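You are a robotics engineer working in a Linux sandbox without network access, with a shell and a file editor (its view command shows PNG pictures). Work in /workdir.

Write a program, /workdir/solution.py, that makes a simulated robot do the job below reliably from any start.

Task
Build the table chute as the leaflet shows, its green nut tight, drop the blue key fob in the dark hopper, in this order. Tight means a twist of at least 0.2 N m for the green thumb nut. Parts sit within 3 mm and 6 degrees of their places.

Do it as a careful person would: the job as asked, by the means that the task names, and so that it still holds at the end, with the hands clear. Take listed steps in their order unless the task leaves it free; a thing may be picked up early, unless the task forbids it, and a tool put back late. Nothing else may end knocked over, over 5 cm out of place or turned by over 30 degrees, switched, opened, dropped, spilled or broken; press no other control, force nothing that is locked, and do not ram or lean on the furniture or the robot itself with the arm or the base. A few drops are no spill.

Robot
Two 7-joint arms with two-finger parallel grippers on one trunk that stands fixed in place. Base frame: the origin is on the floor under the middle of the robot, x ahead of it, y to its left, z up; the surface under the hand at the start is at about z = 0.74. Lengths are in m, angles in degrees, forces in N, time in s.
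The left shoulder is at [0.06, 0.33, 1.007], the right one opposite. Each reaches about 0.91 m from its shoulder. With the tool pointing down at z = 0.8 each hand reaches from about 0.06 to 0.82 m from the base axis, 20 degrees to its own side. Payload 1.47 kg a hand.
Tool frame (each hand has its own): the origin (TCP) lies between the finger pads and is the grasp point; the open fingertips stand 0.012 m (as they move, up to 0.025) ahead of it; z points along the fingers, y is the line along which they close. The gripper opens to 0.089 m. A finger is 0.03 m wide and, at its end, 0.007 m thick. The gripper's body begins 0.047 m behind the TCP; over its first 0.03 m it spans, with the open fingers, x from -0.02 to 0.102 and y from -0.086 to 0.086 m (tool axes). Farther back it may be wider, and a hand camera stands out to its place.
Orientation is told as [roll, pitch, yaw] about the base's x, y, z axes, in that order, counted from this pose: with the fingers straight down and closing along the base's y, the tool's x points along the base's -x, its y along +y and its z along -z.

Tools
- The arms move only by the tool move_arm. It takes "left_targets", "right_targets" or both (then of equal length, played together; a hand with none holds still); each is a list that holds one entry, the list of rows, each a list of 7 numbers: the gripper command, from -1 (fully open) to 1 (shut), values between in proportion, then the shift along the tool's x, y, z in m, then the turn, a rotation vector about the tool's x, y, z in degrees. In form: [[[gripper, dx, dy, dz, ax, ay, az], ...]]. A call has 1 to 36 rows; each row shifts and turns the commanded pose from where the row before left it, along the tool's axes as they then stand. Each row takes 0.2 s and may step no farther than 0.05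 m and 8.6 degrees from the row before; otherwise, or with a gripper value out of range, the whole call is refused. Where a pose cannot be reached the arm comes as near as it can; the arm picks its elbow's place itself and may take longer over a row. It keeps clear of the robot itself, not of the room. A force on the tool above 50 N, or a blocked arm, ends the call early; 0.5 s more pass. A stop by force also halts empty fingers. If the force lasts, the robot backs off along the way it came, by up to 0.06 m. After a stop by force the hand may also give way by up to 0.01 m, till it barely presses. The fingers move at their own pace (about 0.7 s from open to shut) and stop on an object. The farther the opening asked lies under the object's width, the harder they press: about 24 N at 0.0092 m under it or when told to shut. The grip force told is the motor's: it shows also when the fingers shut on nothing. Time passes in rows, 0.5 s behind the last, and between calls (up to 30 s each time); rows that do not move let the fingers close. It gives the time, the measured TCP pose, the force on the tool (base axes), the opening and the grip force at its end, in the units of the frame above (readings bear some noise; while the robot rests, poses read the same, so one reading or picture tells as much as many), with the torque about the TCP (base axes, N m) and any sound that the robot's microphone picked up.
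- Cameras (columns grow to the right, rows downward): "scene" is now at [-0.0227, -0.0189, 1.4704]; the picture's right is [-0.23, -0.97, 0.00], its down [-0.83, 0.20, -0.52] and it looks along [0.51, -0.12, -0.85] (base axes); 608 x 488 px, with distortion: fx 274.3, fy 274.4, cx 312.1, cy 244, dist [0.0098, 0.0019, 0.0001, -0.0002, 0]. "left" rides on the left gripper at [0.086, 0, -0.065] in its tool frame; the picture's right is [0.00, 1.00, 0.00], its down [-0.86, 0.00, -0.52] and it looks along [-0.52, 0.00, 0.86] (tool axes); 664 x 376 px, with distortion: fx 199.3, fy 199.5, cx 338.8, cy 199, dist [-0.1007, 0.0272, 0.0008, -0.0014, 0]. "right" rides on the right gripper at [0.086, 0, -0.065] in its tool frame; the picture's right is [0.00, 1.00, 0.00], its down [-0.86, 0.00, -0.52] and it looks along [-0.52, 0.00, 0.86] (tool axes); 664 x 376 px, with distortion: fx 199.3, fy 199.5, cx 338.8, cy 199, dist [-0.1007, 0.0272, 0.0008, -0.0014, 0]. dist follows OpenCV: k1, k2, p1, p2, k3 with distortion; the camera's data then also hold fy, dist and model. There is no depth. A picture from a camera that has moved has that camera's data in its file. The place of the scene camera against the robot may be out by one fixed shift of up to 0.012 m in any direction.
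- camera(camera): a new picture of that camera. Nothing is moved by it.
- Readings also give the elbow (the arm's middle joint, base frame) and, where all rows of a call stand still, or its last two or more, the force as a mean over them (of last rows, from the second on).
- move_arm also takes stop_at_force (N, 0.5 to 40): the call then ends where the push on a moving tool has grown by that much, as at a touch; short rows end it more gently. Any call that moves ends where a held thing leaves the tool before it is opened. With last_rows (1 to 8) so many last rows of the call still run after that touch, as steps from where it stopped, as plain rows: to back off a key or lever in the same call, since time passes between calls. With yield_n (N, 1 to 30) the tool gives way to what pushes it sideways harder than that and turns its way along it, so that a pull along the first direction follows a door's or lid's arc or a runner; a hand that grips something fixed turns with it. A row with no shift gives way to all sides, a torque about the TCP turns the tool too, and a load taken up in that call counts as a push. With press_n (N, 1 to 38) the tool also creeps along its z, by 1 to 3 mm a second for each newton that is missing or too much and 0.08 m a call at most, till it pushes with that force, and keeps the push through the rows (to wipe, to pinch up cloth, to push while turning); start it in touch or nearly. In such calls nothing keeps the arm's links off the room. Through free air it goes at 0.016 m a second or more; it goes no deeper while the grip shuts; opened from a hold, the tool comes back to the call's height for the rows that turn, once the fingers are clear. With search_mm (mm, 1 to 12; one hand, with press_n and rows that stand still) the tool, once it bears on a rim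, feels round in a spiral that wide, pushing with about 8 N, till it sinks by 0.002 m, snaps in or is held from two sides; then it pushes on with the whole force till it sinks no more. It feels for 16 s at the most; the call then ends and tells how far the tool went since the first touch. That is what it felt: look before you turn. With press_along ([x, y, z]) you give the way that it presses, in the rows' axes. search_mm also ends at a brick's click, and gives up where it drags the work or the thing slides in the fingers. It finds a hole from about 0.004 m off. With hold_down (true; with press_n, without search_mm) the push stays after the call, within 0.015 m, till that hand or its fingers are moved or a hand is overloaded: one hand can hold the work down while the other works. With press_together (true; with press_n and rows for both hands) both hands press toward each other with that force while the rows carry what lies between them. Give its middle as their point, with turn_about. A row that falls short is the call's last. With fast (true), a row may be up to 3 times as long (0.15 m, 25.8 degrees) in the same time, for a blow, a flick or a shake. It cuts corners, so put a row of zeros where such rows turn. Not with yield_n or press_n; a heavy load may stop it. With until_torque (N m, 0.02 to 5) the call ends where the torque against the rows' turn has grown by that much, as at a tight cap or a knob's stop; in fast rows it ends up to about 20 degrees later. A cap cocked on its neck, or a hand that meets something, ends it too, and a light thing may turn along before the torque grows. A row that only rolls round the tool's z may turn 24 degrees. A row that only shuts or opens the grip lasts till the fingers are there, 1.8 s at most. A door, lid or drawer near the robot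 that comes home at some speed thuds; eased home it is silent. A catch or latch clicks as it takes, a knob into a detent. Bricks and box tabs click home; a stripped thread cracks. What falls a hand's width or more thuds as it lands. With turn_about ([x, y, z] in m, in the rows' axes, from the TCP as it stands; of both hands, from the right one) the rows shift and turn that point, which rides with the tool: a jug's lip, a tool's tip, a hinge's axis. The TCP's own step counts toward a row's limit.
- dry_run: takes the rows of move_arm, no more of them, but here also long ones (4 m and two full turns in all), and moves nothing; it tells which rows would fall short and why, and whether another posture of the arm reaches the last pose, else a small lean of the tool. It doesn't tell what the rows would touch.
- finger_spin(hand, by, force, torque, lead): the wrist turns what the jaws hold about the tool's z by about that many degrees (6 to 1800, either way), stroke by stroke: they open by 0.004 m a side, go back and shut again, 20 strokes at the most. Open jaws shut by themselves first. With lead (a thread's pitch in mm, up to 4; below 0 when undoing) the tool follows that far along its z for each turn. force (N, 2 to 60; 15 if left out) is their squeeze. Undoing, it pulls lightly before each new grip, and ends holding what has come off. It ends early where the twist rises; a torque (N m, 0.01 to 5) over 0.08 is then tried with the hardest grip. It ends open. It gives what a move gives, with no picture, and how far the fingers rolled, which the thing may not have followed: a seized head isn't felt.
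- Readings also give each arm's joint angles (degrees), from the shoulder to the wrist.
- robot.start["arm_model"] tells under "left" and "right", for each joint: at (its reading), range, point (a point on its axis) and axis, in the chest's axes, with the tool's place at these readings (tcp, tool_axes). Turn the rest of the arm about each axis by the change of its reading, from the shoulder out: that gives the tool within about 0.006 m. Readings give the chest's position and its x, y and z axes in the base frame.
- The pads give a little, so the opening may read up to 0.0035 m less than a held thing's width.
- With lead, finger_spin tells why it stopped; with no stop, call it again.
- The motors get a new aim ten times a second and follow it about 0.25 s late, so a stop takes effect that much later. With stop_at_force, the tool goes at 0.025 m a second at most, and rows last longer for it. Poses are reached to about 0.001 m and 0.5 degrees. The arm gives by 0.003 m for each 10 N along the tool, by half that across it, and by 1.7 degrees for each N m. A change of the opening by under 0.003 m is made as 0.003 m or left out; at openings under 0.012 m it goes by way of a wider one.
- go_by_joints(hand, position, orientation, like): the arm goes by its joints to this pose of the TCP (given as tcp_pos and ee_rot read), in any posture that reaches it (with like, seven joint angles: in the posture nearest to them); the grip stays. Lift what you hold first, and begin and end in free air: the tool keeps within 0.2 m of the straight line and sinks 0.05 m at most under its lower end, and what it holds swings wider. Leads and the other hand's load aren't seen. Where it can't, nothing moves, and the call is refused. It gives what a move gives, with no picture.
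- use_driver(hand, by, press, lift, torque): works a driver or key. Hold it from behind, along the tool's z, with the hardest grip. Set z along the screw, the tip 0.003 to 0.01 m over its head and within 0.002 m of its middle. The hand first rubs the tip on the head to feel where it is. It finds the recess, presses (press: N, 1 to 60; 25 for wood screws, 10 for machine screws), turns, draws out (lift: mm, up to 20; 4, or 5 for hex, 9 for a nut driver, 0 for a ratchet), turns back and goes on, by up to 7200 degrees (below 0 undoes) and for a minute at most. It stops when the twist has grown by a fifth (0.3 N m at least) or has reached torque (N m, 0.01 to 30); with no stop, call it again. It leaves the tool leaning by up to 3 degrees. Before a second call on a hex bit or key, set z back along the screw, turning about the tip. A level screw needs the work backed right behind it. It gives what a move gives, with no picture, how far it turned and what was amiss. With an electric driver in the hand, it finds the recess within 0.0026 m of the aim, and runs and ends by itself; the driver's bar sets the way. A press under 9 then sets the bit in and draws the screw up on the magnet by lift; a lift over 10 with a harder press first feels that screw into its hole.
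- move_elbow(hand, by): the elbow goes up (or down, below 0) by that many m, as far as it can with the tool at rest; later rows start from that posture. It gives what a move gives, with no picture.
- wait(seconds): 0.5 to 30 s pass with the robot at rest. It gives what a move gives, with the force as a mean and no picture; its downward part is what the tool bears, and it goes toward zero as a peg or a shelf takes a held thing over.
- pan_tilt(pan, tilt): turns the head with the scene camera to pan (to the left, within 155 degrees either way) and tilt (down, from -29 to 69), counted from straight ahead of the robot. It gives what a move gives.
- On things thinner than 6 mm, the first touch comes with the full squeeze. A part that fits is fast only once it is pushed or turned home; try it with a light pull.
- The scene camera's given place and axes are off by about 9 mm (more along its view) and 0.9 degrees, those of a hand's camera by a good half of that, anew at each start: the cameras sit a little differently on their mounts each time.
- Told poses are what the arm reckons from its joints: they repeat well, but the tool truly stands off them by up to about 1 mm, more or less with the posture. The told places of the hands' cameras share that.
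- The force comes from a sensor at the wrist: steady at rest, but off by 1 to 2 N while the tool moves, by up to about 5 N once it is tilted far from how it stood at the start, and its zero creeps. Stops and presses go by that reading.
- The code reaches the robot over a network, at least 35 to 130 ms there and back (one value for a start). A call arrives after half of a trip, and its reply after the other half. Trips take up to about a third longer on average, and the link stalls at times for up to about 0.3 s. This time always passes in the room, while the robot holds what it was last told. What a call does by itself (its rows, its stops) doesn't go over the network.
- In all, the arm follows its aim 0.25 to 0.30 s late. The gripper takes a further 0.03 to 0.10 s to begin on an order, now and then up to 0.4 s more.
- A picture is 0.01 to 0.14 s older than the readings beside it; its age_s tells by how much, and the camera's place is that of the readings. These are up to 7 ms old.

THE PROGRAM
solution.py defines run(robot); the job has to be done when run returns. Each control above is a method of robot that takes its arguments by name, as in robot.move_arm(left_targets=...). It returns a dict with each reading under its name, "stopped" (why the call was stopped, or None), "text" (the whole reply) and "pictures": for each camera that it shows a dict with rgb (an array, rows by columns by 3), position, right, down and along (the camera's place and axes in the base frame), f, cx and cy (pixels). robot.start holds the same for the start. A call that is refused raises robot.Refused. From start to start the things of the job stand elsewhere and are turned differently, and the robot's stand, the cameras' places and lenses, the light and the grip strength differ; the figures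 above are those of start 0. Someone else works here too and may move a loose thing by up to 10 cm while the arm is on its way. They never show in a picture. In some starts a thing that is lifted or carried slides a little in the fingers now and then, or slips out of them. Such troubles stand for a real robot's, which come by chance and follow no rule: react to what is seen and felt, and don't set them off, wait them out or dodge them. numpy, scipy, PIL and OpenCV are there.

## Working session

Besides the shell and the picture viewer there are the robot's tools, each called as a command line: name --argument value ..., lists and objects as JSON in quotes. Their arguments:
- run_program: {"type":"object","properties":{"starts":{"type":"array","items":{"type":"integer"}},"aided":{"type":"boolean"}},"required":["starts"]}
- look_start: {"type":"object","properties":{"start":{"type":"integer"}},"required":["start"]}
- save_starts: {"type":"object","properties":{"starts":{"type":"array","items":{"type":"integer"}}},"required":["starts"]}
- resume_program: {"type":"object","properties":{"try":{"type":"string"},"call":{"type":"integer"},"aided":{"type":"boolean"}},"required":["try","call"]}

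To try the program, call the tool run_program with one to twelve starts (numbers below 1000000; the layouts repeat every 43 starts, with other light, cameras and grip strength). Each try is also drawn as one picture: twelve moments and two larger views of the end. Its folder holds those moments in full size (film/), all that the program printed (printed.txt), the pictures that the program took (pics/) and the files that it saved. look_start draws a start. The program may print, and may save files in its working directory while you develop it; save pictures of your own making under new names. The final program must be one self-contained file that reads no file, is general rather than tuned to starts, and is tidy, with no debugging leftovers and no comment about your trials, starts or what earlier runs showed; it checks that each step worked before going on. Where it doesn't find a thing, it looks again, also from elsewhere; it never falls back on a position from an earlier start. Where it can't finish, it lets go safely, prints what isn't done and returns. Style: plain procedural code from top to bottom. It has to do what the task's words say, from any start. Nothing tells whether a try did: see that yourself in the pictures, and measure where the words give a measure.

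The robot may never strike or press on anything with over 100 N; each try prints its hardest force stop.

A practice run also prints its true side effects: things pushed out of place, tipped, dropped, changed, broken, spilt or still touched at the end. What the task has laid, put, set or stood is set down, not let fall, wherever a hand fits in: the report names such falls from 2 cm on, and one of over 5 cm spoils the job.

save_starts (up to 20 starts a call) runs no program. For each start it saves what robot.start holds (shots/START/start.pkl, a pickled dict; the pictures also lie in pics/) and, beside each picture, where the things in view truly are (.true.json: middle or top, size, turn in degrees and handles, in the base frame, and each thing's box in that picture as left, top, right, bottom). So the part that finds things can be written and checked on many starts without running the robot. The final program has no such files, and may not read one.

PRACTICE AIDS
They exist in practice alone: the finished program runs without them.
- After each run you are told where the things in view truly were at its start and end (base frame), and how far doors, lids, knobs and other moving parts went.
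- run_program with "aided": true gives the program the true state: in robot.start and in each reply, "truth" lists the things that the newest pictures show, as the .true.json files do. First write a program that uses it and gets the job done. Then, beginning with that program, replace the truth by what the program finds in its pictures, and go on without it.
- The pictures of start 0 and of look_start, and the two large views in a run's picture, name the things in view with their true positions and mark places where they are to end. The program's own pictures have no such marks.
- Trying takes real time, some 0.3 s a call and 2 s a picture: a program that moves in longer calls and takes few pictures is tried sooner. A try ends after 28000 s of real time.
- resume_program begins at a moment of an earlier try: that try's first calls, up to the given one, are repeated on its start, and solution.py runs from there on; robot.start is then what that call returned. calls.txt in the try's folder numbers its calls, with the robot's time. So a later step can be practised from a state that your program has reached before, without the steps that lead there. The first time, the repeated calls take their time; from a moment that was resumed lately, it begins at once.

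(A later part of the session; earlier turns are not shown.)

```bash
cd /workdir; sed -n 1,260p src/h_plan.py
```

```text
# ---------------------------------------------------------------- where the parts belong, and how they are held

ORDER = ("short pillar", "medium pillar", "tall pillar", "low section", "medium section", "high section",
         "hopper", "nut", "guard", "sign", "fob")
SOCKET_DEPTH, SOCKET_BACK = 14.0, 6.8    # a section's socket: how deep it is, and how far uphill of the middle
STAND_OFF, LIFT = 0.08, 0.04        # a hand looks from so far behind its grip, and lifts by so much
HOVER = 0.012                       # a held part is looked at so high over the mouth of its seat
PITCH, THREAD, TIGHT = 0.001, 0.0055, 0.2       # the nut's pitch, its way down the stud, and its twist when tight
NUT_OPENING, OVER_ARM = 36.0, 0.0035            # between strokes: the opening, and the fingers' height over the hopper's arm
MOST_TILT = 72                      # how far (degrees) the fingers may point away from straight down
FAILED = []                         # the hands and tool poses with which this step has gone wrong


def seat_of(name):
    """A part's place on the plate, and how far it goes in (m)."""
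    if name in SOCKET_Y:
        x, y, z, yaw, depth = 0, SOCKET_Y[name], PLATE_TOP, 0, 18
    elif name in PILLAR_UNDER:
        pillar = PILLAR_UNDER[name]
        x, y, yaw, depth = 0, SOCKET_Y[pillar] - SOCKET_BACK, -90, SOCKET_DEPTH
        z = PLATE_TOP + PILLAR_HEIGHT[pillar] - depth
    else:
        x, y, z, yaw, depth = {"hopper": (MAST_X - HOPPER_HOLE, MAST_Y, MAST_TOP, -90, STUD_TOP - MAST_TOP),
                               "nut": (MAST_X, MAST_Y, MAST_TOP + HOPPER_ARM, 0, STUD_TOP - MAST_TOP - HOPPER_ARM),
                               "guard": (*GUARD_SLOT, PLATE_TOP, 0, 17.5), "sign": (*SIGN_SLOT, PLATE_TOP, -90, 11),
                               "fob": (MAST_X - HOPPER_HOLE, MAST_Y, MAST_TOP + 12, 45, HOPPER_RIM - 12)}[name]
    return shift(x * MM, y * MM, z * MM) @ turn("z", yaw), depth * MM


def hover_over(move):
    """Where the held thing waits over its goal; a section keeps clear of the one below it."""
    aside = 0.004 * PLACES["plate"][:3, 1] * (move["home"] and move["name"] in PILLAR_UNDER)
    return shift(*aside) @ raised(move["goal"], move["rise"])


def likenesses(name):
    """The turns of a part that make no difference to the job."""
    middle = MODELS[name]["middle"]
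    if name in SOCKET_Y:
        turns = [turn("z", yaw) @ turn("x", flip) for yaw in range(0, 360, 90) for flip in (0, 180)]
    elif name == "fob":
        turns = [turn("z", yaw) @ turn("x", flip) for yaw in range(0, 360, 45) for flip in (0, 90, 180, 270)]
    else:
        turns = [turn("z", yaw) for yaw in range(0, 360, {"nut": 15, "sign": 180}.get(name, 360))]
    return [shift(*middle) @ pose @ shift(*-middle) for pose in turns]


def homes_of(name):
    return [PLACES["plate"] @ seat_of(name)[0] @ pose for pose in likenesses(name)]


def pinches_of(name):
    """Where a part can be pinched (mm): (closing axis, width, middle of the pinch, reach past it, demerit)."""
    x, y, z = np.eye(3)
    if name in PILLAR_HEIGHT:
        return [(axis, 19.8, (0, 0, height), past, demerit)
                for end, past, demerit in ((20, 17, 0), (13, 11, 0.7), (13, 2, 2.5), (13, -4, 4))
                for height in (end, PILLAR_HEIGHT[name] - end) for axis in (x, y)]
    if name in PILLAR_UNDER:
        top, length = {"low section": (43, 64.8), "medium section": (47, 64.8), "high section": (66, 68)}[name]
        return ([(y, 55.6, (offset, 0, top - max(offset, 0) / 2), 12, abs(offset) / 15) for offset in (0, -12, 12, -21, 21)]
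                + [(y, 55.6, (offset, 0, 18), 12, 2) for offset in (16, -16)]
                + [(y, 2.8, (0, side, top + 5), 9, 5) for side in (26.4, -26.4)]
                + [(x, length, (32.4 - length / 2, side, 22), 12, 4) for side in (20, -20)])
    funnel = [turn("z", yaw)[:3, :3] for yaw in (0, 180, 270)]
    return {"hopper": [(x, 32, (0, along, 7), 5.5, abs(along - HOPPER_HOLE) / 12) for along in (HOPPER_HOLE, 72, 62)]
                      + [(side @ (0.907, 0, -0.421), 3.3, side @ (35.9, 0, 36), 8, 8) for side in funnel],
            "nut": [(turn("z", yaw)[:3, 0], 27.2, (0, 0, 8), 3.5, 0) for yaw in range(0, 180, 15)],
            "guard": [(x, 58, (0, 0.454 * (along - 54.2), along), 9, 0) for along in (52, 58, 64, 70, 76)]
                     + [(x, 40.2, (0, 0, along), 7, 1.5) for along in (12, 22, 30)],
            "sign": [(x, 60, (0, across, 26), 9, abs(across) / 12) for across in (0, 6, -6, 10, -10)] + [(y, 4.8, (0, 0, 26), 9, 0)],
            "fob": [(y, 5.6, (0, 0, 13), 6, 0), (z, 18.6, (0, 0, 9.3), 4, 0), (x, 44.6, (0, 0, 12), 5, 2)]}[name]


def tilt_of(tool):
    return np.degrees(np.arccos(np.clip(-tool[2, 2], -1, 1)))


def pad_contact(name, hold, width):
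    """The area (mm2) in which the lesser pad touches the part."""
    patch = np.mgrid[-15:16, 0:1, fingertip(width) - 34.5:fingertip(width)].reshape(3, -1).T
    return min(np.sum(depth_in(MODELS[name], carry(hold, (patch + (0, side * (width / 2 - 0.8), 0)) * MM)) < 0)
               for side in (1, -1))


def grips_for(name, pose):
    """The ways to hold a thing that lies at this pose. A grip's hold is the tool's pose in the thing's frame."""
    floor = max(carry(pose, MODELS[name]["corners"])[:, 2].min(), TABLE_Z)
    grips = []
    for across, width, middle, past, demerit in pinches_of(name):
        if abs(pose[2, :3] @ across) > 0.75:
            continue
        first = unit(across[2] * across - UP) if abs(across[2]) < 0.5 else np.array([1.0, 0, 0])
        tips = box(-15.5, 15.5, -width / 2 - 7, width / 2 + 7, fingertip(width), fingertip(width)) * MM
        for angle in np.radians(np.arange(0, 360, 10)):
            along = first * np.cos(angle) + np.cross(across, first) * np.sin(angle)
            tool = pose @ pose_of((middle + along * (past - fingertip(width))) * MM,
                                  np.c_[np.cross(across, along), across, along])
            if tilt_of(tool) > MOST_TILT:
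                continue
            sunk = floor + 1.2 * MM - carry(tool, tips)[:, 2].min()
            if sunk > 0 and abs(tool[2, 0]) > 0.1:
                tool = tool @ shift(x=np.clip(sunk / tool[2, 0], -8 * MM, 8 * MM))
                sunk = floor + 1.2 * MM - carry(tool, tips)[:, 2].min()
            for lift in {max(sunk + extra * MM, 0) for extra in ((0, 3, 6.5) if name in ("guard", "sign", "fob") else (0,))}:
                hold = inverse(pose) @ raised(tool, lift)
                area = pad_contact(name, hold, width)
                if area >= 12:
                    flaw = demerit + 15 / area ** 0.5 - 0.4
                    grips += [{"name": name, "hold": hold @ turn("z", roll), "width": width, "flaw": flaw} for roll in (0, 180)
                              if gap_between(MODELS[name], np.eye(4), hand_model(width + 3), hold @ turn("z", roll), MM) > 0]
    return grips


# ---------------------------------------------------------------- room and reach

def gap_between(model, pose, other, other_pose, enough):
    """The distance between two solids, or enough if it is more than that."""
    gap, to_other = enough, inverse(other_pose) @ pose
    for a, b, to_b in ((other, model, inverse(to_other)), (model, other, to_other)):
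        if (np.abs(carry(to_b, a["middle"]) - b["middle"]) > b["half"] + np.abs(to_b[:3, :3]) @ a["half"] + enough).any():
            break
        points = carry(to_b, a["points"])
        points = points[(np.abs(points - b["middle"]) < b["half"] + enough).all(axis=1)]
        if len(points):
            gap = min(gap, depth_in(b, points).min())
    return gap


def room_for(model, pose, skip=(), enough=0.03):
    """How far a solid at this pose is from the table and from all things but those to skip."""
    gaps = [gap_between(model, pose, BODIES[name], place, enough) for name, place in PLACES.items() if name not in skip]
    return min(gaps + [enough] + [carry(pose, model["corners"])[:, 2].min() - TABLE_Z] * ("table" not in skip))


def forearm_room(hand, joints):
    """How far the wrist and the forearm are from the table and all things."""
    _, elbows, wrists = arm_poses(ARMS[hand], joints)
    points = wrists + np.linspace(0, 0.8, 7)[:, None] * (elbows - wrists)
    gaps = [depth_in(BODIES[name], carry(inverse(place), points)).min() for name, place in PLACES.items()]
    return min(gaps + [points[:, 2].min() - TABLE_Z]) - 0.055


def openings(width):
    """The openings (mm) with which a hand may come to a thing of this width or leave it, widest first."""
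    return [min(max(width + extra, 13), OPEN) for extra in (20, 12, 7)]


def reach_cost(hand, tool, ways):
    """What it costs the arm to reach this pose and the ends of the ways that lead to it; inf if it can't."""
    joints, cost = best_posture(ARMS[hand], tool)
    for way in ways:
        if joints is not None:
            cost = max(cost, best_posture(ARMS[hand], shift(*way) @ tool, joints)[1])
    return 0.35 * cost + (tilt_of(tool) / 35) ** 2


def crowding(hand, tool, grip, way, ways_out):
    """What the nearness of other things costs a hand at a grip, as (cost, opening, way out).

    The shut hand has to pass along the way, and the open one along one of the ways out.
    """
    name, shut = grip["name"], hand_model(grip["width"])
    joints = best_posture(ARMS[hand], tool)[0]
    best = (np.inf, None, None)
    if room_for(shut, tool, [name]) < 0.7 * MM or forearm_room(hand, joints) < 0.005:
        return best
    passing = min(room_for(shut, shift(*way * share) @ tool, [name]) for share in (0.15, 0.4, 0.7, 1))
    for k, opening in enumerate(openings(grip["width"])):
        for way_out in ways_out:
            poses = [shift(*way_out * share) @ raised(tool, 0.005) for share in (0, 0.15, 0.35, 0.65, 1)]
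            room = min([passing] + [room_for(hand_model(opening), pose, [name]) for pose in poses])
            if room > 1.5 * MM:
                best = min(best, (0.5 * k + (5 * MM / room) ** 2, opening, way_out), key=lambda entry: entry[0])
            if room > 7 * MM:
                return best
    return best


def ways_back(hand, tool):
    """The straight ways between a grip and the pose from which the hand looks at it."""
    ways = [-STAND_OFF * tool[:3, 2]] + [STAND_OFF * UP] * int(tilt_of(tool) > 5)
    return [way for way in ways if np.isfinite(reach_cost(hand, tool, [way]))]


def stop_cost(hand, grip, pose, rise, known, exact):
    """What it costs to take or leave a thing at this pose, as (cost, opening, way out); by reach alone unless exact."""
    tool = pose @ grip["hold"]
    if tilt_of(tool) > MOST_TILT:
        return np.inf, None, None
    key = (hand, exact, round(grip["width"]), np.round(tool * 1e4).astype(int).tobytes())
    if key not in known:
        cost = reach_cost(hand, tool, [rise * UP])
        cost += 3 * sum(hand == other and np.less(apart(tool, failed), (0.015, 25)).all() for other, failed in FAILED)
        known[key] = (cost, None, None)
        if exact and np.isfinite(cost):
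            extra, opening, way = crowding(hand, tool, grip, rise * UP, ways_back(hand, tool))
            known[key] = (cost + extra, opening, way)
    return known[key]


def screwed(axis, degrees):
    """The motion of the nut when it is screwed down by so many degrees about the upright through a point."""
    return shift(*axis) @ shift(z=-PITCH * degrees / 360) @ turn("z", -degrees) @ shift(*-axis)


def stroke_from(hand, tool):
    """How far (degrees) the hand can screw the nut down from this pose without letting go."""
    joints, axis = best_posture(ARMS[hand], tool)[0], homes_of("nut")[0][:3, 3]
    for degrees in range(0, 180, 15):
        turned = screwed(axis, degrees + 15) @ tool
        posture, cost = best_posture(ARMS[hand], turned, joints)
        if (cost > 7 or np.abs(posture - joints).max() > 30 or forearm_room(hand, posture) < 0.005
                or room_for(hand_model(NUT_OPENING), turned, ["nut"]) < 0.0015):
            return degrees
        joints = posture
    return 180


def seating_cost(hand, grip, goal, known):
    """What it costs to press a part home in a makeshift or slanting grip, or to screw the nut down in short strokes."""
    tool = goal @ grip["hold"]
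    if grip["name"] != "nut":
        return max(grip["flaw"] - 2.5, 0) ** 2 / 2 + (max(tilt_of(tool) - 50, 0) / 4) ** 2
    key = (hand, np.round(tool * 1e4).astype(int).tobytes())
    if key not in known:
        known[key] = stroke_from(hand, tool)
    return 180 / known[key] if known[key] >= 30 else np.inf


def best_goal(hand, grip, goals, known, limit=np.inf, onward=None):
    """The best of the goals, each a (pose, rise), for a thing in this grip, if it costs less than the limit."""
    best = None
    options = [(stop_cost(hand, grip, goal, rise, known, False)[0], k) for k, (goal, rise) in enumerate(goals)]
    for least, k in sorted(options):
        if not least < limit:
            break
        goal, rise = goals[k]
        cost, *going = stop_cost(hand, grip, goal, rise, known, True)
        if cost < limit and onward:
            cost += onward(hand, grip, goal, known)
        if cost < limit:
            best, limit = {**grip, "cost": cost, "hand": hand, "goal": goal, "rise": rise, "going": going}, cost
    return best


def best_move(name, pose, goals, known, onward=None, enough=0.0):
    """The best hand and grip to bring a thing from its pose to one of the goals, or None.

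    Onward tells what is still to pay from a goal on. The search ends early at a cost that is low enough.
    """
    best, limit = None, np.inf
    grips = [grip for grip in grips_for(name, pose) if any(tilt_of(goal @ grip["hold"]) <= MOST_TILT for goal, _ in goals)]
    starts = [(grip["flaw"] + 0.3 * (hand != BUSY["hand"]), hand, grip) for grip in grips for hand in HANDS]
    starts = [(cost + stop_cost(hand, grip, pose, LIFT, known, False)[0], cost, hand, grip) for cost, hand, grip in starts]
    for least, cost, hand, grip in sorted(starts, key=lambda entry: entry[0]):
        if not least < limit or limit < enough:
            break
        if len(goals) == 1 and not best_goal(hand, grip, goals, known, limit - least):
            continue
```

```bash
cd /workdir; sed -n 261,470p src/h_plan.py; cat src/i_route.py
```

```text
        taking, *coming = stop_cost(hand, grip, pose, LIFT, known, True)
        move = best_goal(hand, grip, goals, known, limit - cost - taking, onward) if cost + taking < limit else None
        if move:
            limit = cost + taking + move["cost"]
            best = {**move, "cost": limit, "coming": coming}
    return best


# ---------------------------------------------------------------- choosing the next move

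EASY = 10.0                         # a move that costs less needs no search for a better way
TABLE_FRONT = -0.22                 # nothing is set down or pushed nearer to the robot, counted from the plate
NUDGE, DISH_WALL = 0.028, 0.061     # how far the dish gives way; how far from its middle shut fingers meet its wall
SHOVED = []                         # the things that have been pushed aside; the dish gives way once at most


def home_goals(name):
    return [(home, seat_of(name)[1] + HOVER) for home in homes_of(name)]


def lies_level(name, pose):
    return max(pose[2, :3] @ stance[2, :3] for stance in STANCES[name]) > np.cos(np.radians(2))


def move_home(name, pose, known, enough=0.0):
    """The best move that brings a part from this pose straight to its place, or None. A leaning part is held less truly."""
    move = best_move(name, pose, home_goals(name), known, seating_cost, enough)
    leans = name not in ("guard", "fob") and not lies_level(name, pose)
    return move and {**move, "home": True, "cost": move["cost"] + EASY * leans}


def table_stances(name):
    """Ways to set a thing down, in groups: its usual stance, its other ones, and tilts from which it tips upright."""
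    tilts = [resting_on(name, -(turn(axis, degrees) @ STANCES[name][0])[2, :3]) for axis in "xy" for degrees in (30, -30, 55, -55)]
    squat = name in ("nut", "hopper", *PILLAR_UNDER)
    return STANCES[name][:1], STANCES[name][1:2 if name == "guard" else None], tilts * squat


def on_table(name, pose):
    return carry(inverse(PLACES["plate"]) @ pose, MODELS[name]["corners"])[:, 0].min() > TABLE_FRONT


def rests_for(name, stances):
    """Goals on the table in these stances, turned all ways, on free spots that are handy for both arms."""
    model, plate = MODELS[name], PLACES["plate"]
    spots = carry(plate, np.mgrid[-0.19:0.2:0.015, -0.38:0.62:0.02, 0:1].reshape(3, -1).T)
    room = np.min([depth_in(BODIES[other], carry(inverse(place), spots + height * UP))
                   for other, place in PLACES.items() if other != name for height in (0.004, 0.03)], axis=0)
    merit = np.minimum(room, model["radius"] + 0.05) - 0.25 * np.linalg.norm(spots[:, :2] - (0.42, 0), axis=1)
    spots = spots[[k for k in np.argsort(-merit) if room[k] > model["half"].min() + 0.025]]
    goals = []
    for turned in (turn("z", yaw) @ stance for stance in stances for yaw in range(0, 360, 45)):
        chosen = []
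        for spot in spots:
            if len(chosen) < 2 and all(np.linalg.norm(spot - other) > 0.15 for other in chosen):
                goal = set_at(name, turned, ground_under(spot))
                elsewhere = name not in PLACES or np.greater(apart(goal, PLACES[name]), (0.05, 40)).any()
                if elsewhere and on_table(name, goal) and room_for(model, goal, [name, "table"]) > 0.02:
                    chosen.append(spot)
                    goals.append((goal, 0.02))
    return goals


def move_by_table(name, known, onward_needed=True):
    """The best move to a rest on the table from which the part can go home, or at least stands better."""
    costs, usual = {}, STANCES[name][0][2, :3]

    def onward(hand, grip, goal, known):
        if goal.tobytes() not in costs:
            move = lies_level(name, goal) and move_home(name, goal, known, EASY / 2)
            turned_up = goal[2, :3] @ usual - PLACES[name][2, :3] @ usual
            costs[goal.tobytes()] = move["cost"] if move else 40 - 5 * turned_up if turned_up > 0.3 else np.inf
        return 3 + costs[goal.tobytes()]

    for stances in table_stances(name):
        move = best_move(name, PLACES[name], rests_for(name, stances), known, onward if onward_needed else None, 2 * EASY)
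        if move:
            return {**move, "home": False}
    return None


def goal_for_held(move, keep):
    """Plans anew for the held thing: to the same end if that is to be kept and can be reached, else to a rest."""
    name, hand, grip = move["name"], move["hand"], {**move, "hold": HELD["hold"]}
    best = None
    if keep and move["home"]:
        best = best_goal(hand, grip, home_goals(name), {}, onward=seating_cost)
    elif keep:
        best = best_goal(hand, grip, [(move["goal"], move["rise"])], {})
    for stances in table_stances(name):
        best = best or best_goal(hand, {**grip, "home": False}, rests_for(name, stances), {})
    return best


def loose_near(name, places):
    """The other loose things that lie near these places, nearest first."""
    gaps = {other: min(np.linalg.norm((middle_of(other) - place)[:2]) for place in places)
            for other in ORDER + ("dish",) if other in PLACES and other not in BUILT + [name]}
    return sorted((other for other in gaps if gaps[other] < 0.17), key=gaps.get)


def taking_cost(name, pose):
    move = best_move(name, pose, [(pose, LIFT)], {}, enough=EASY)
    return move["cost"] if move else np.inf


def shut_in_by(name):
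    """A later part that the hands would hardly get at once this one is home, or None."""
    place, home = PLACES[name], homes_of(name)[0]
    for other in loose_near(name, [middle_of(name, home)]):
        if other != "dish":
            PLACES[name] = home
            later = taking_cost(other, PLACES[other])
            PLACES[name] = place
            if later > EASY and later > taking_cost(other, PLACES[other]) + 3:
                return other
    return None


def in_the_way(name, cost):
    """The loose thing without which a part could go home for much less than this cost, or None."""
    for other in loose_near(name, [middle_of(name), middle_of(name, homes_of(name)[0])]):
        place = PLACES.pop(other)
        move = move_home(name, PLACES[name], {}, EASY) or cost == np.inf and move_by_table(name, {})
        PLACES[other] = place
        if move and move["cost"] + 6 < cost:
            return other
    return None


def best_shove(name, tools, way, slack, length):
    """The best hand and tool pose for shut fingers to come up to a thing by the slack and push it on, or None."""
    options, push = [], way * (slack + length)
    for tool in tools:
        if min(room_for(hand_model(0), shift(*push * share) @ tool, [name]) for share in (0, 0.5, 1)) > 0.7 * MM:
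            for hand in HANDS:
                cost = reach_cost(hand, tool, [push, STAND_OFF * UP])
                if np.isfinite(cost):
                    extra, _, way_out = crowding(hand, raised(tool, 0.005), {"name": name, "width": 0}, push, ways_back(hand, tool))
                    options.append({"name": name, "hand": hand, "tool": tool, "way": way, "slack": slack, "length": length,
                                    "way out": way_out, "cost": cost + extra})
    return min((option for option in options if np.isfinite(option["cost"])), key=lambda option: option["cost"], default=None)


def shove_dish(name):
    """The push against its inner wall that slides the dish a little away from where a part lies or belongs, or None."""
    ends = [middle_of(name), middle_of(name, homes_of(name)[0])]
    away = unit(min(((middle_of("dish") - end) * (1, 1, 0) for end in ends), key=np.linalg.norm))
    way = max((turn("z", yaw)[:3, :3] @ away for yaw in (0, 20, -20, 40, -40)),
              key=lambda way: room_for(BODIES["dish"], shift(*way * NUDGE) @ PLACES["dish"], ["dish", "plate", "table"], 0.005))
    x, y, z = middle_of("dish") + way * 0.035 + (0, 0, fingertip(0) * MM - 0.024)
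    tools = [fingers_down(x, y, z, np.degrees(np.arctan2(way[1], way[0])) + side) for side in (90, -90)]
    return best_shove("dish", tools, way, DISH_WALL - 0.035, NUDGE)


def poised_behind(name, tool, way):
    """The tool pose, moved to bring its shut fingertips just over the ground and just behind a thing, seen along a way."""
    tips = carry(tool, box(-15.5, 15.5, -7, 7, fingertip(0), fingertip(0)) * MM)
    tip, lowest = np.r_[tips[:, :2].mean(axis=0), tips[:, 2].min()], carry(PLACES[name], MODELS[name]["corners"])[:, 2].min()
    for back in np.arange(0.012, 0.12, 0.004):
        x, y, z = ground_under(middle_of(name) - back * way)
        poised = shift(*np.array([x, y, max(z, lowest) + 1.5 * MM]) - tip) @ tool
        if gap_between(MODELS[name], PLACES[name], hand_model(0), poised, 0.004) > 0.003:
            break
    return poised


def shove_free(name):
    """The push that brings a part out to where it can be gripped or, failing that, farther from the chute; or None."""
    place, runs = PLACES[name], []
    least = min(room_for(MODELS[name], raised(place, 0.002), [name, "table"]), MM) - MM
    for way in (turn("z", yaw)[:3, 0] for yaw in range(0, 360, 30)):
        for length in np.arange(0.01, 0.061, 0.01):
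            end = shift(*way * length) @ place
            if room_for(MODELS[name], raised(end, 0.002), [name, "table"]) < least or not (on_table(name, end) or way[0] > 0.4):
                break
            if round(length / 0.01) % 2 == 0:
                off_chute = abs(carry(inverse(PLACES["plate"]), middle_of(name, end))[0])
                runs.append((min(taking_cost(name, end), 30) - 40 * min(off_chute, 0.12) - 40 * length, length, way))
    for _, length, way in sorted(runs, key=lambda entry: entry[0]):
        for tilt in (0, 25, 45, 60):
            tools = [turn("z", yaw) @ turn("y", tilt) @ fingers_down(0, 0, 0, roll)
                     for yaw in range(0, 360, 30) for roll in range(0, 360 if tilt else 1, 90)]
            shove = best_shove(name, [poised_behind(name, tool, way) for tool in tools], way, 0.005, length)
            if shove:
                return shove
    return None


def next_move(name):
    """The move that brings a part home or, where that is hard, the move or push that makes it easier; or None."""
    other = shut_in_by(name)
    aside = other and move_by_table(other, {}, False)
    if aside:
        return aside
    known = {}
    move = move_home(name, PLACES[name], known)
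    if move is None or move["cost"] > EASY:
        options = [option for option in (move, move_by_table(name, known)) if option]
        move = min(options, key=lambda option: option["cost"], default=None)
        other = in_the_way(name, move["cost"] if move else np.inf)
        if other == "dish":
            aside = other not in SHOVED and shove_dish(name)
        elif other:
            aside = move_by_table(other, {}, False)
    return aside or move or move_by_table(name, known, False) or SHOVED.count(name) < 4 and shove_free(name) or None


# ---------------------------------------------------------------- routes through free air

MARGIN = 0.02


def held_pose(tool):
    return tool @ inverse(HELD["hold"])


def room_at(hand, tool, joints):
    """How far the arm, its hand and what it holds are from the table and all things."""
    solids = [(hand_model(width_of(hand)), tool)] + ([(BODIES[HELD["name"]], held_pose(tool))] if HELD else [])
    return min([room_for(model, pose, enough=MARGIN) for model, pose in solids] + [forearm_room(hand, joints)])


def ladder(hand, tool, joints):
    """Poses that lead up and away from a pose step by step, each with its joint angles."""
    rungs, room = [(tool, joints)], room_at(hand, tool, joints)
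    while len(rungs) < 11 and tool[2, 3] < 1.22:
        inward = unit((ARMS[hand]["shoulder"] - tool[:3, 3]) * (1, 1, 0))
        options = []
        for rank, way in enumerate((UP, -tool[:3, 2], UP + inward, UP - inward, inward)):
            step = 0.04 * unit(way)
            posture = best_posture(ARMS[hand], shift(*step) @ tool, joints)[0]
            if posture is not None and np.abs(posture - joints).max() < 45:
                rooms = [room_at(hand, shift(*step * share) @ tool, posture) for share in (0.3, 0.65, 1)]
                options.append((min(*rooms, room + MM, 0.008) - rank * 0.1 * MM, rooms[-1], step, posture))
                if min(rooms) >= min(room, 0.008):
                    break
        least, reached, step, posture = max(options, key=lambda entry: entry[0], default=(-np.inf,) * 4)
        if least < min(room - MM, 0.003):
            break
        tool, joints, room = shift(*step) @ tool, posture, reached
        rungs.append((tool, joints))
    return rungs


def swing_is_clear(hand, start, end, leeway):
    """Whether the arm keeps its margin on the way between two postures, and the tool its leeway from the straight line."""
    path = np.linspace(start, end, int(np.abs(end - start).max() / 2.5) + 2)
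    tools = arm_poses(ARMS[hand], path)[0]
    places = tools[:, :3, 3]
    line = np.linspace(places[0], places[-1], 30)
    if (places[:, 2].min() < min(places[0, 2], places[-1, 2]) - leeway
            or np.linalg.norm(places[:, None] - line, axis=2).min(axis=1).max() > 0.13 + leeway):
        return False
    coarse_first = sorted(range(len(path)), key=lambda k: (k not in (0, len(path) - 1), k % 5))
    return all(room_at(hand, tools[k], path[k]) >= MARGIN for k in coarse_first)


def swings_between(hand, start, end, detour, leeway):
    """Clear swings from one posture to another as (pose, joints), straight or by way of a high pose; else None."""
    arm = ARMS[hand]
    last = (arm_poses(arm, end)[0][0], end)
    if not detour:
        return [last] if swing_is_clear(hand, start, end, leeway) else None
    halfway = (start + end) / 2
    for height in (1.1, 1.2, 1.28):
        tool = arm_poses(arm, halfway)[0][0]
        tool = within_reach(hand, raised(tool, max(height - tool[2, 3], 0)))
        joints = best_posture(arm, tool, halfway)[0]
        if joints is not None and swing_is_clear(hand, start, joints, leeway) and swing_is_clear(hand, joints, end, leeway):
            return [(tool, joints), last]
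    return None


def within_reach(hand, tool):
    """The pose, drawn level toward the middle of the arm's reach till the arm gets there with ease."""
    for _ in range(40):
        if best_posture(ARMS[hand], tool)[1] < 5:
            break
        tool = shift(*0.02 * unit(np.array([0.4, SIDE[hand] * 0.3, tool[2, 3]]) - tool[:3, 3])) @ tool
    return tool


def route_to(hand, target):
    """The lowest clear route as (poses to climb through, swings, poses to sink through), or None."""
    joints = best_posture(ARMS[hand], target)[0]
    if joints is None:
        return None
    out, back = ladder(hand, tool_of(hand), joints_of(hand)), ladder(hand, target, joints)
    free_out, free_back = ([k for k, rung in enumerate(rungs) if room_at(hand, *rung) >= MARGIN] for rungs in (out, back))
    pairs = sorted(((i, j) for i in free_out for j in free_back), key=lambda pair: pair[0] ** 2 + pair[1] ** 2)
    for detour, leeway in ((False, 0.04), (True, 0.04), (False, 0.25), (True, 0.25)):
        for i, j in pairs[::-1][:12] if detour else pairs:
            swings = swings_between(hand, out[i][1], back[j][1], detour, leeway)
            if swings:
                return ([pose for pose, _ in out[1:i + 1]], swings[:-1] + [back[j]], [pose for pose, _ in back[:j][::-1]])
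    return None


def travel(robot, hand, target):
    """Brings the tool to the target through free air; tells whether it got there unstopped."""
    distance, angle = apart(tool_of(hand), target)
    if distance < 0.012 and angle < 8:
        return glide(robot, hand, target, stop_at_force=6)
    route = route_to(hand, target)
    if route is None:
        return False
    climb, swings, sink = route
    return (glide(robot, hand, *climb) and all(swing(robot, hand, *stage) for stage in swings)
            and glide(robot, hand, *sink[:-1]) and glide(robot, hand, *sink[-1:], stop_at_force=6))


def park(robot, hand):
    """Puts a hand up and aside, turned as it needs the least motion."""
    spots = [fingers_down(0.27, SIDE[hand] * 0.55, 1.13, yaw) for yaw in range(0, 360, 30)]
    spots.sort(key=lambda spot: best_posture(ARMS[hand], spot, joints_of(hand))[1])
    return any(travel(robot, hand, spot) for spot in spots[:3])


def use(robot, hand):
    """Makes this hand the busy one; tells whether the other is out of its way."""
    if BUSY["hand"] != hand and park(robot, BUSY["hand"]):
        BUSY["hand"] = hand
    return BUSY["hand"] == hand


# ---------------------------------------------------------------- looking round

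SURVEYS = (((0.225,), 1.08, 0.10, 0), ((0.12, 0.36), 1.0, 0.07, 40), ((0.08, 0.25, 0.42), 0.95, 0.04, 20))


def nearest_hand(spot):
    return min(HANDS, key=lambda hand: np.linalg.norm(ARMS[hand]["shoulder"] - spot))


def look_round(robot, hand, spot, height, back, twist=0):
    """Views of a spot on the table from four sides."""
    views = []
    if use(robot, hand):
        set_grip(robot, hand, OPEN)
        bearing = np.degrees(np.arctan2(*(spot - ARMS[hand]["shoulder"])[1::-1])) + twist
        turns = (50, 135, 225, 310) if SIDE[hand] * joints_of(hand)[6] < 0 else (310, 225, 135, 50)
        for degrees in turns:
            tool = fingers_down(*spot[:2], height, bearing + SIDE[hand] * degrees) @ shift(x=back)
            while room_for(hand_model(OPEN), within_reach(hand, tool)) < MARGIN and tool[2, 3] < 1.15:
                tool = raised(tool, 0.03)
            if travel(robot, hand, within_reach(hand, tool)):
                views.append(look(robot, hand))
    return views


def survey(robot, distances, height, back, twist):
    """Views of the whole table, each half by the hand on its side, at these distances from the plate's middle."""
    views = []
    for hand in sorted(HANDS, key=lambda hand: hand != BUSY["hand"]):
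        for distance in distances:
            spot = carry(PLACES["plate"], np.array([0.03, 0.075 + SIDE[hand] * distance, 0]))
            views += look_round(robot, hand, spot, height, back, twist)
    return views
```

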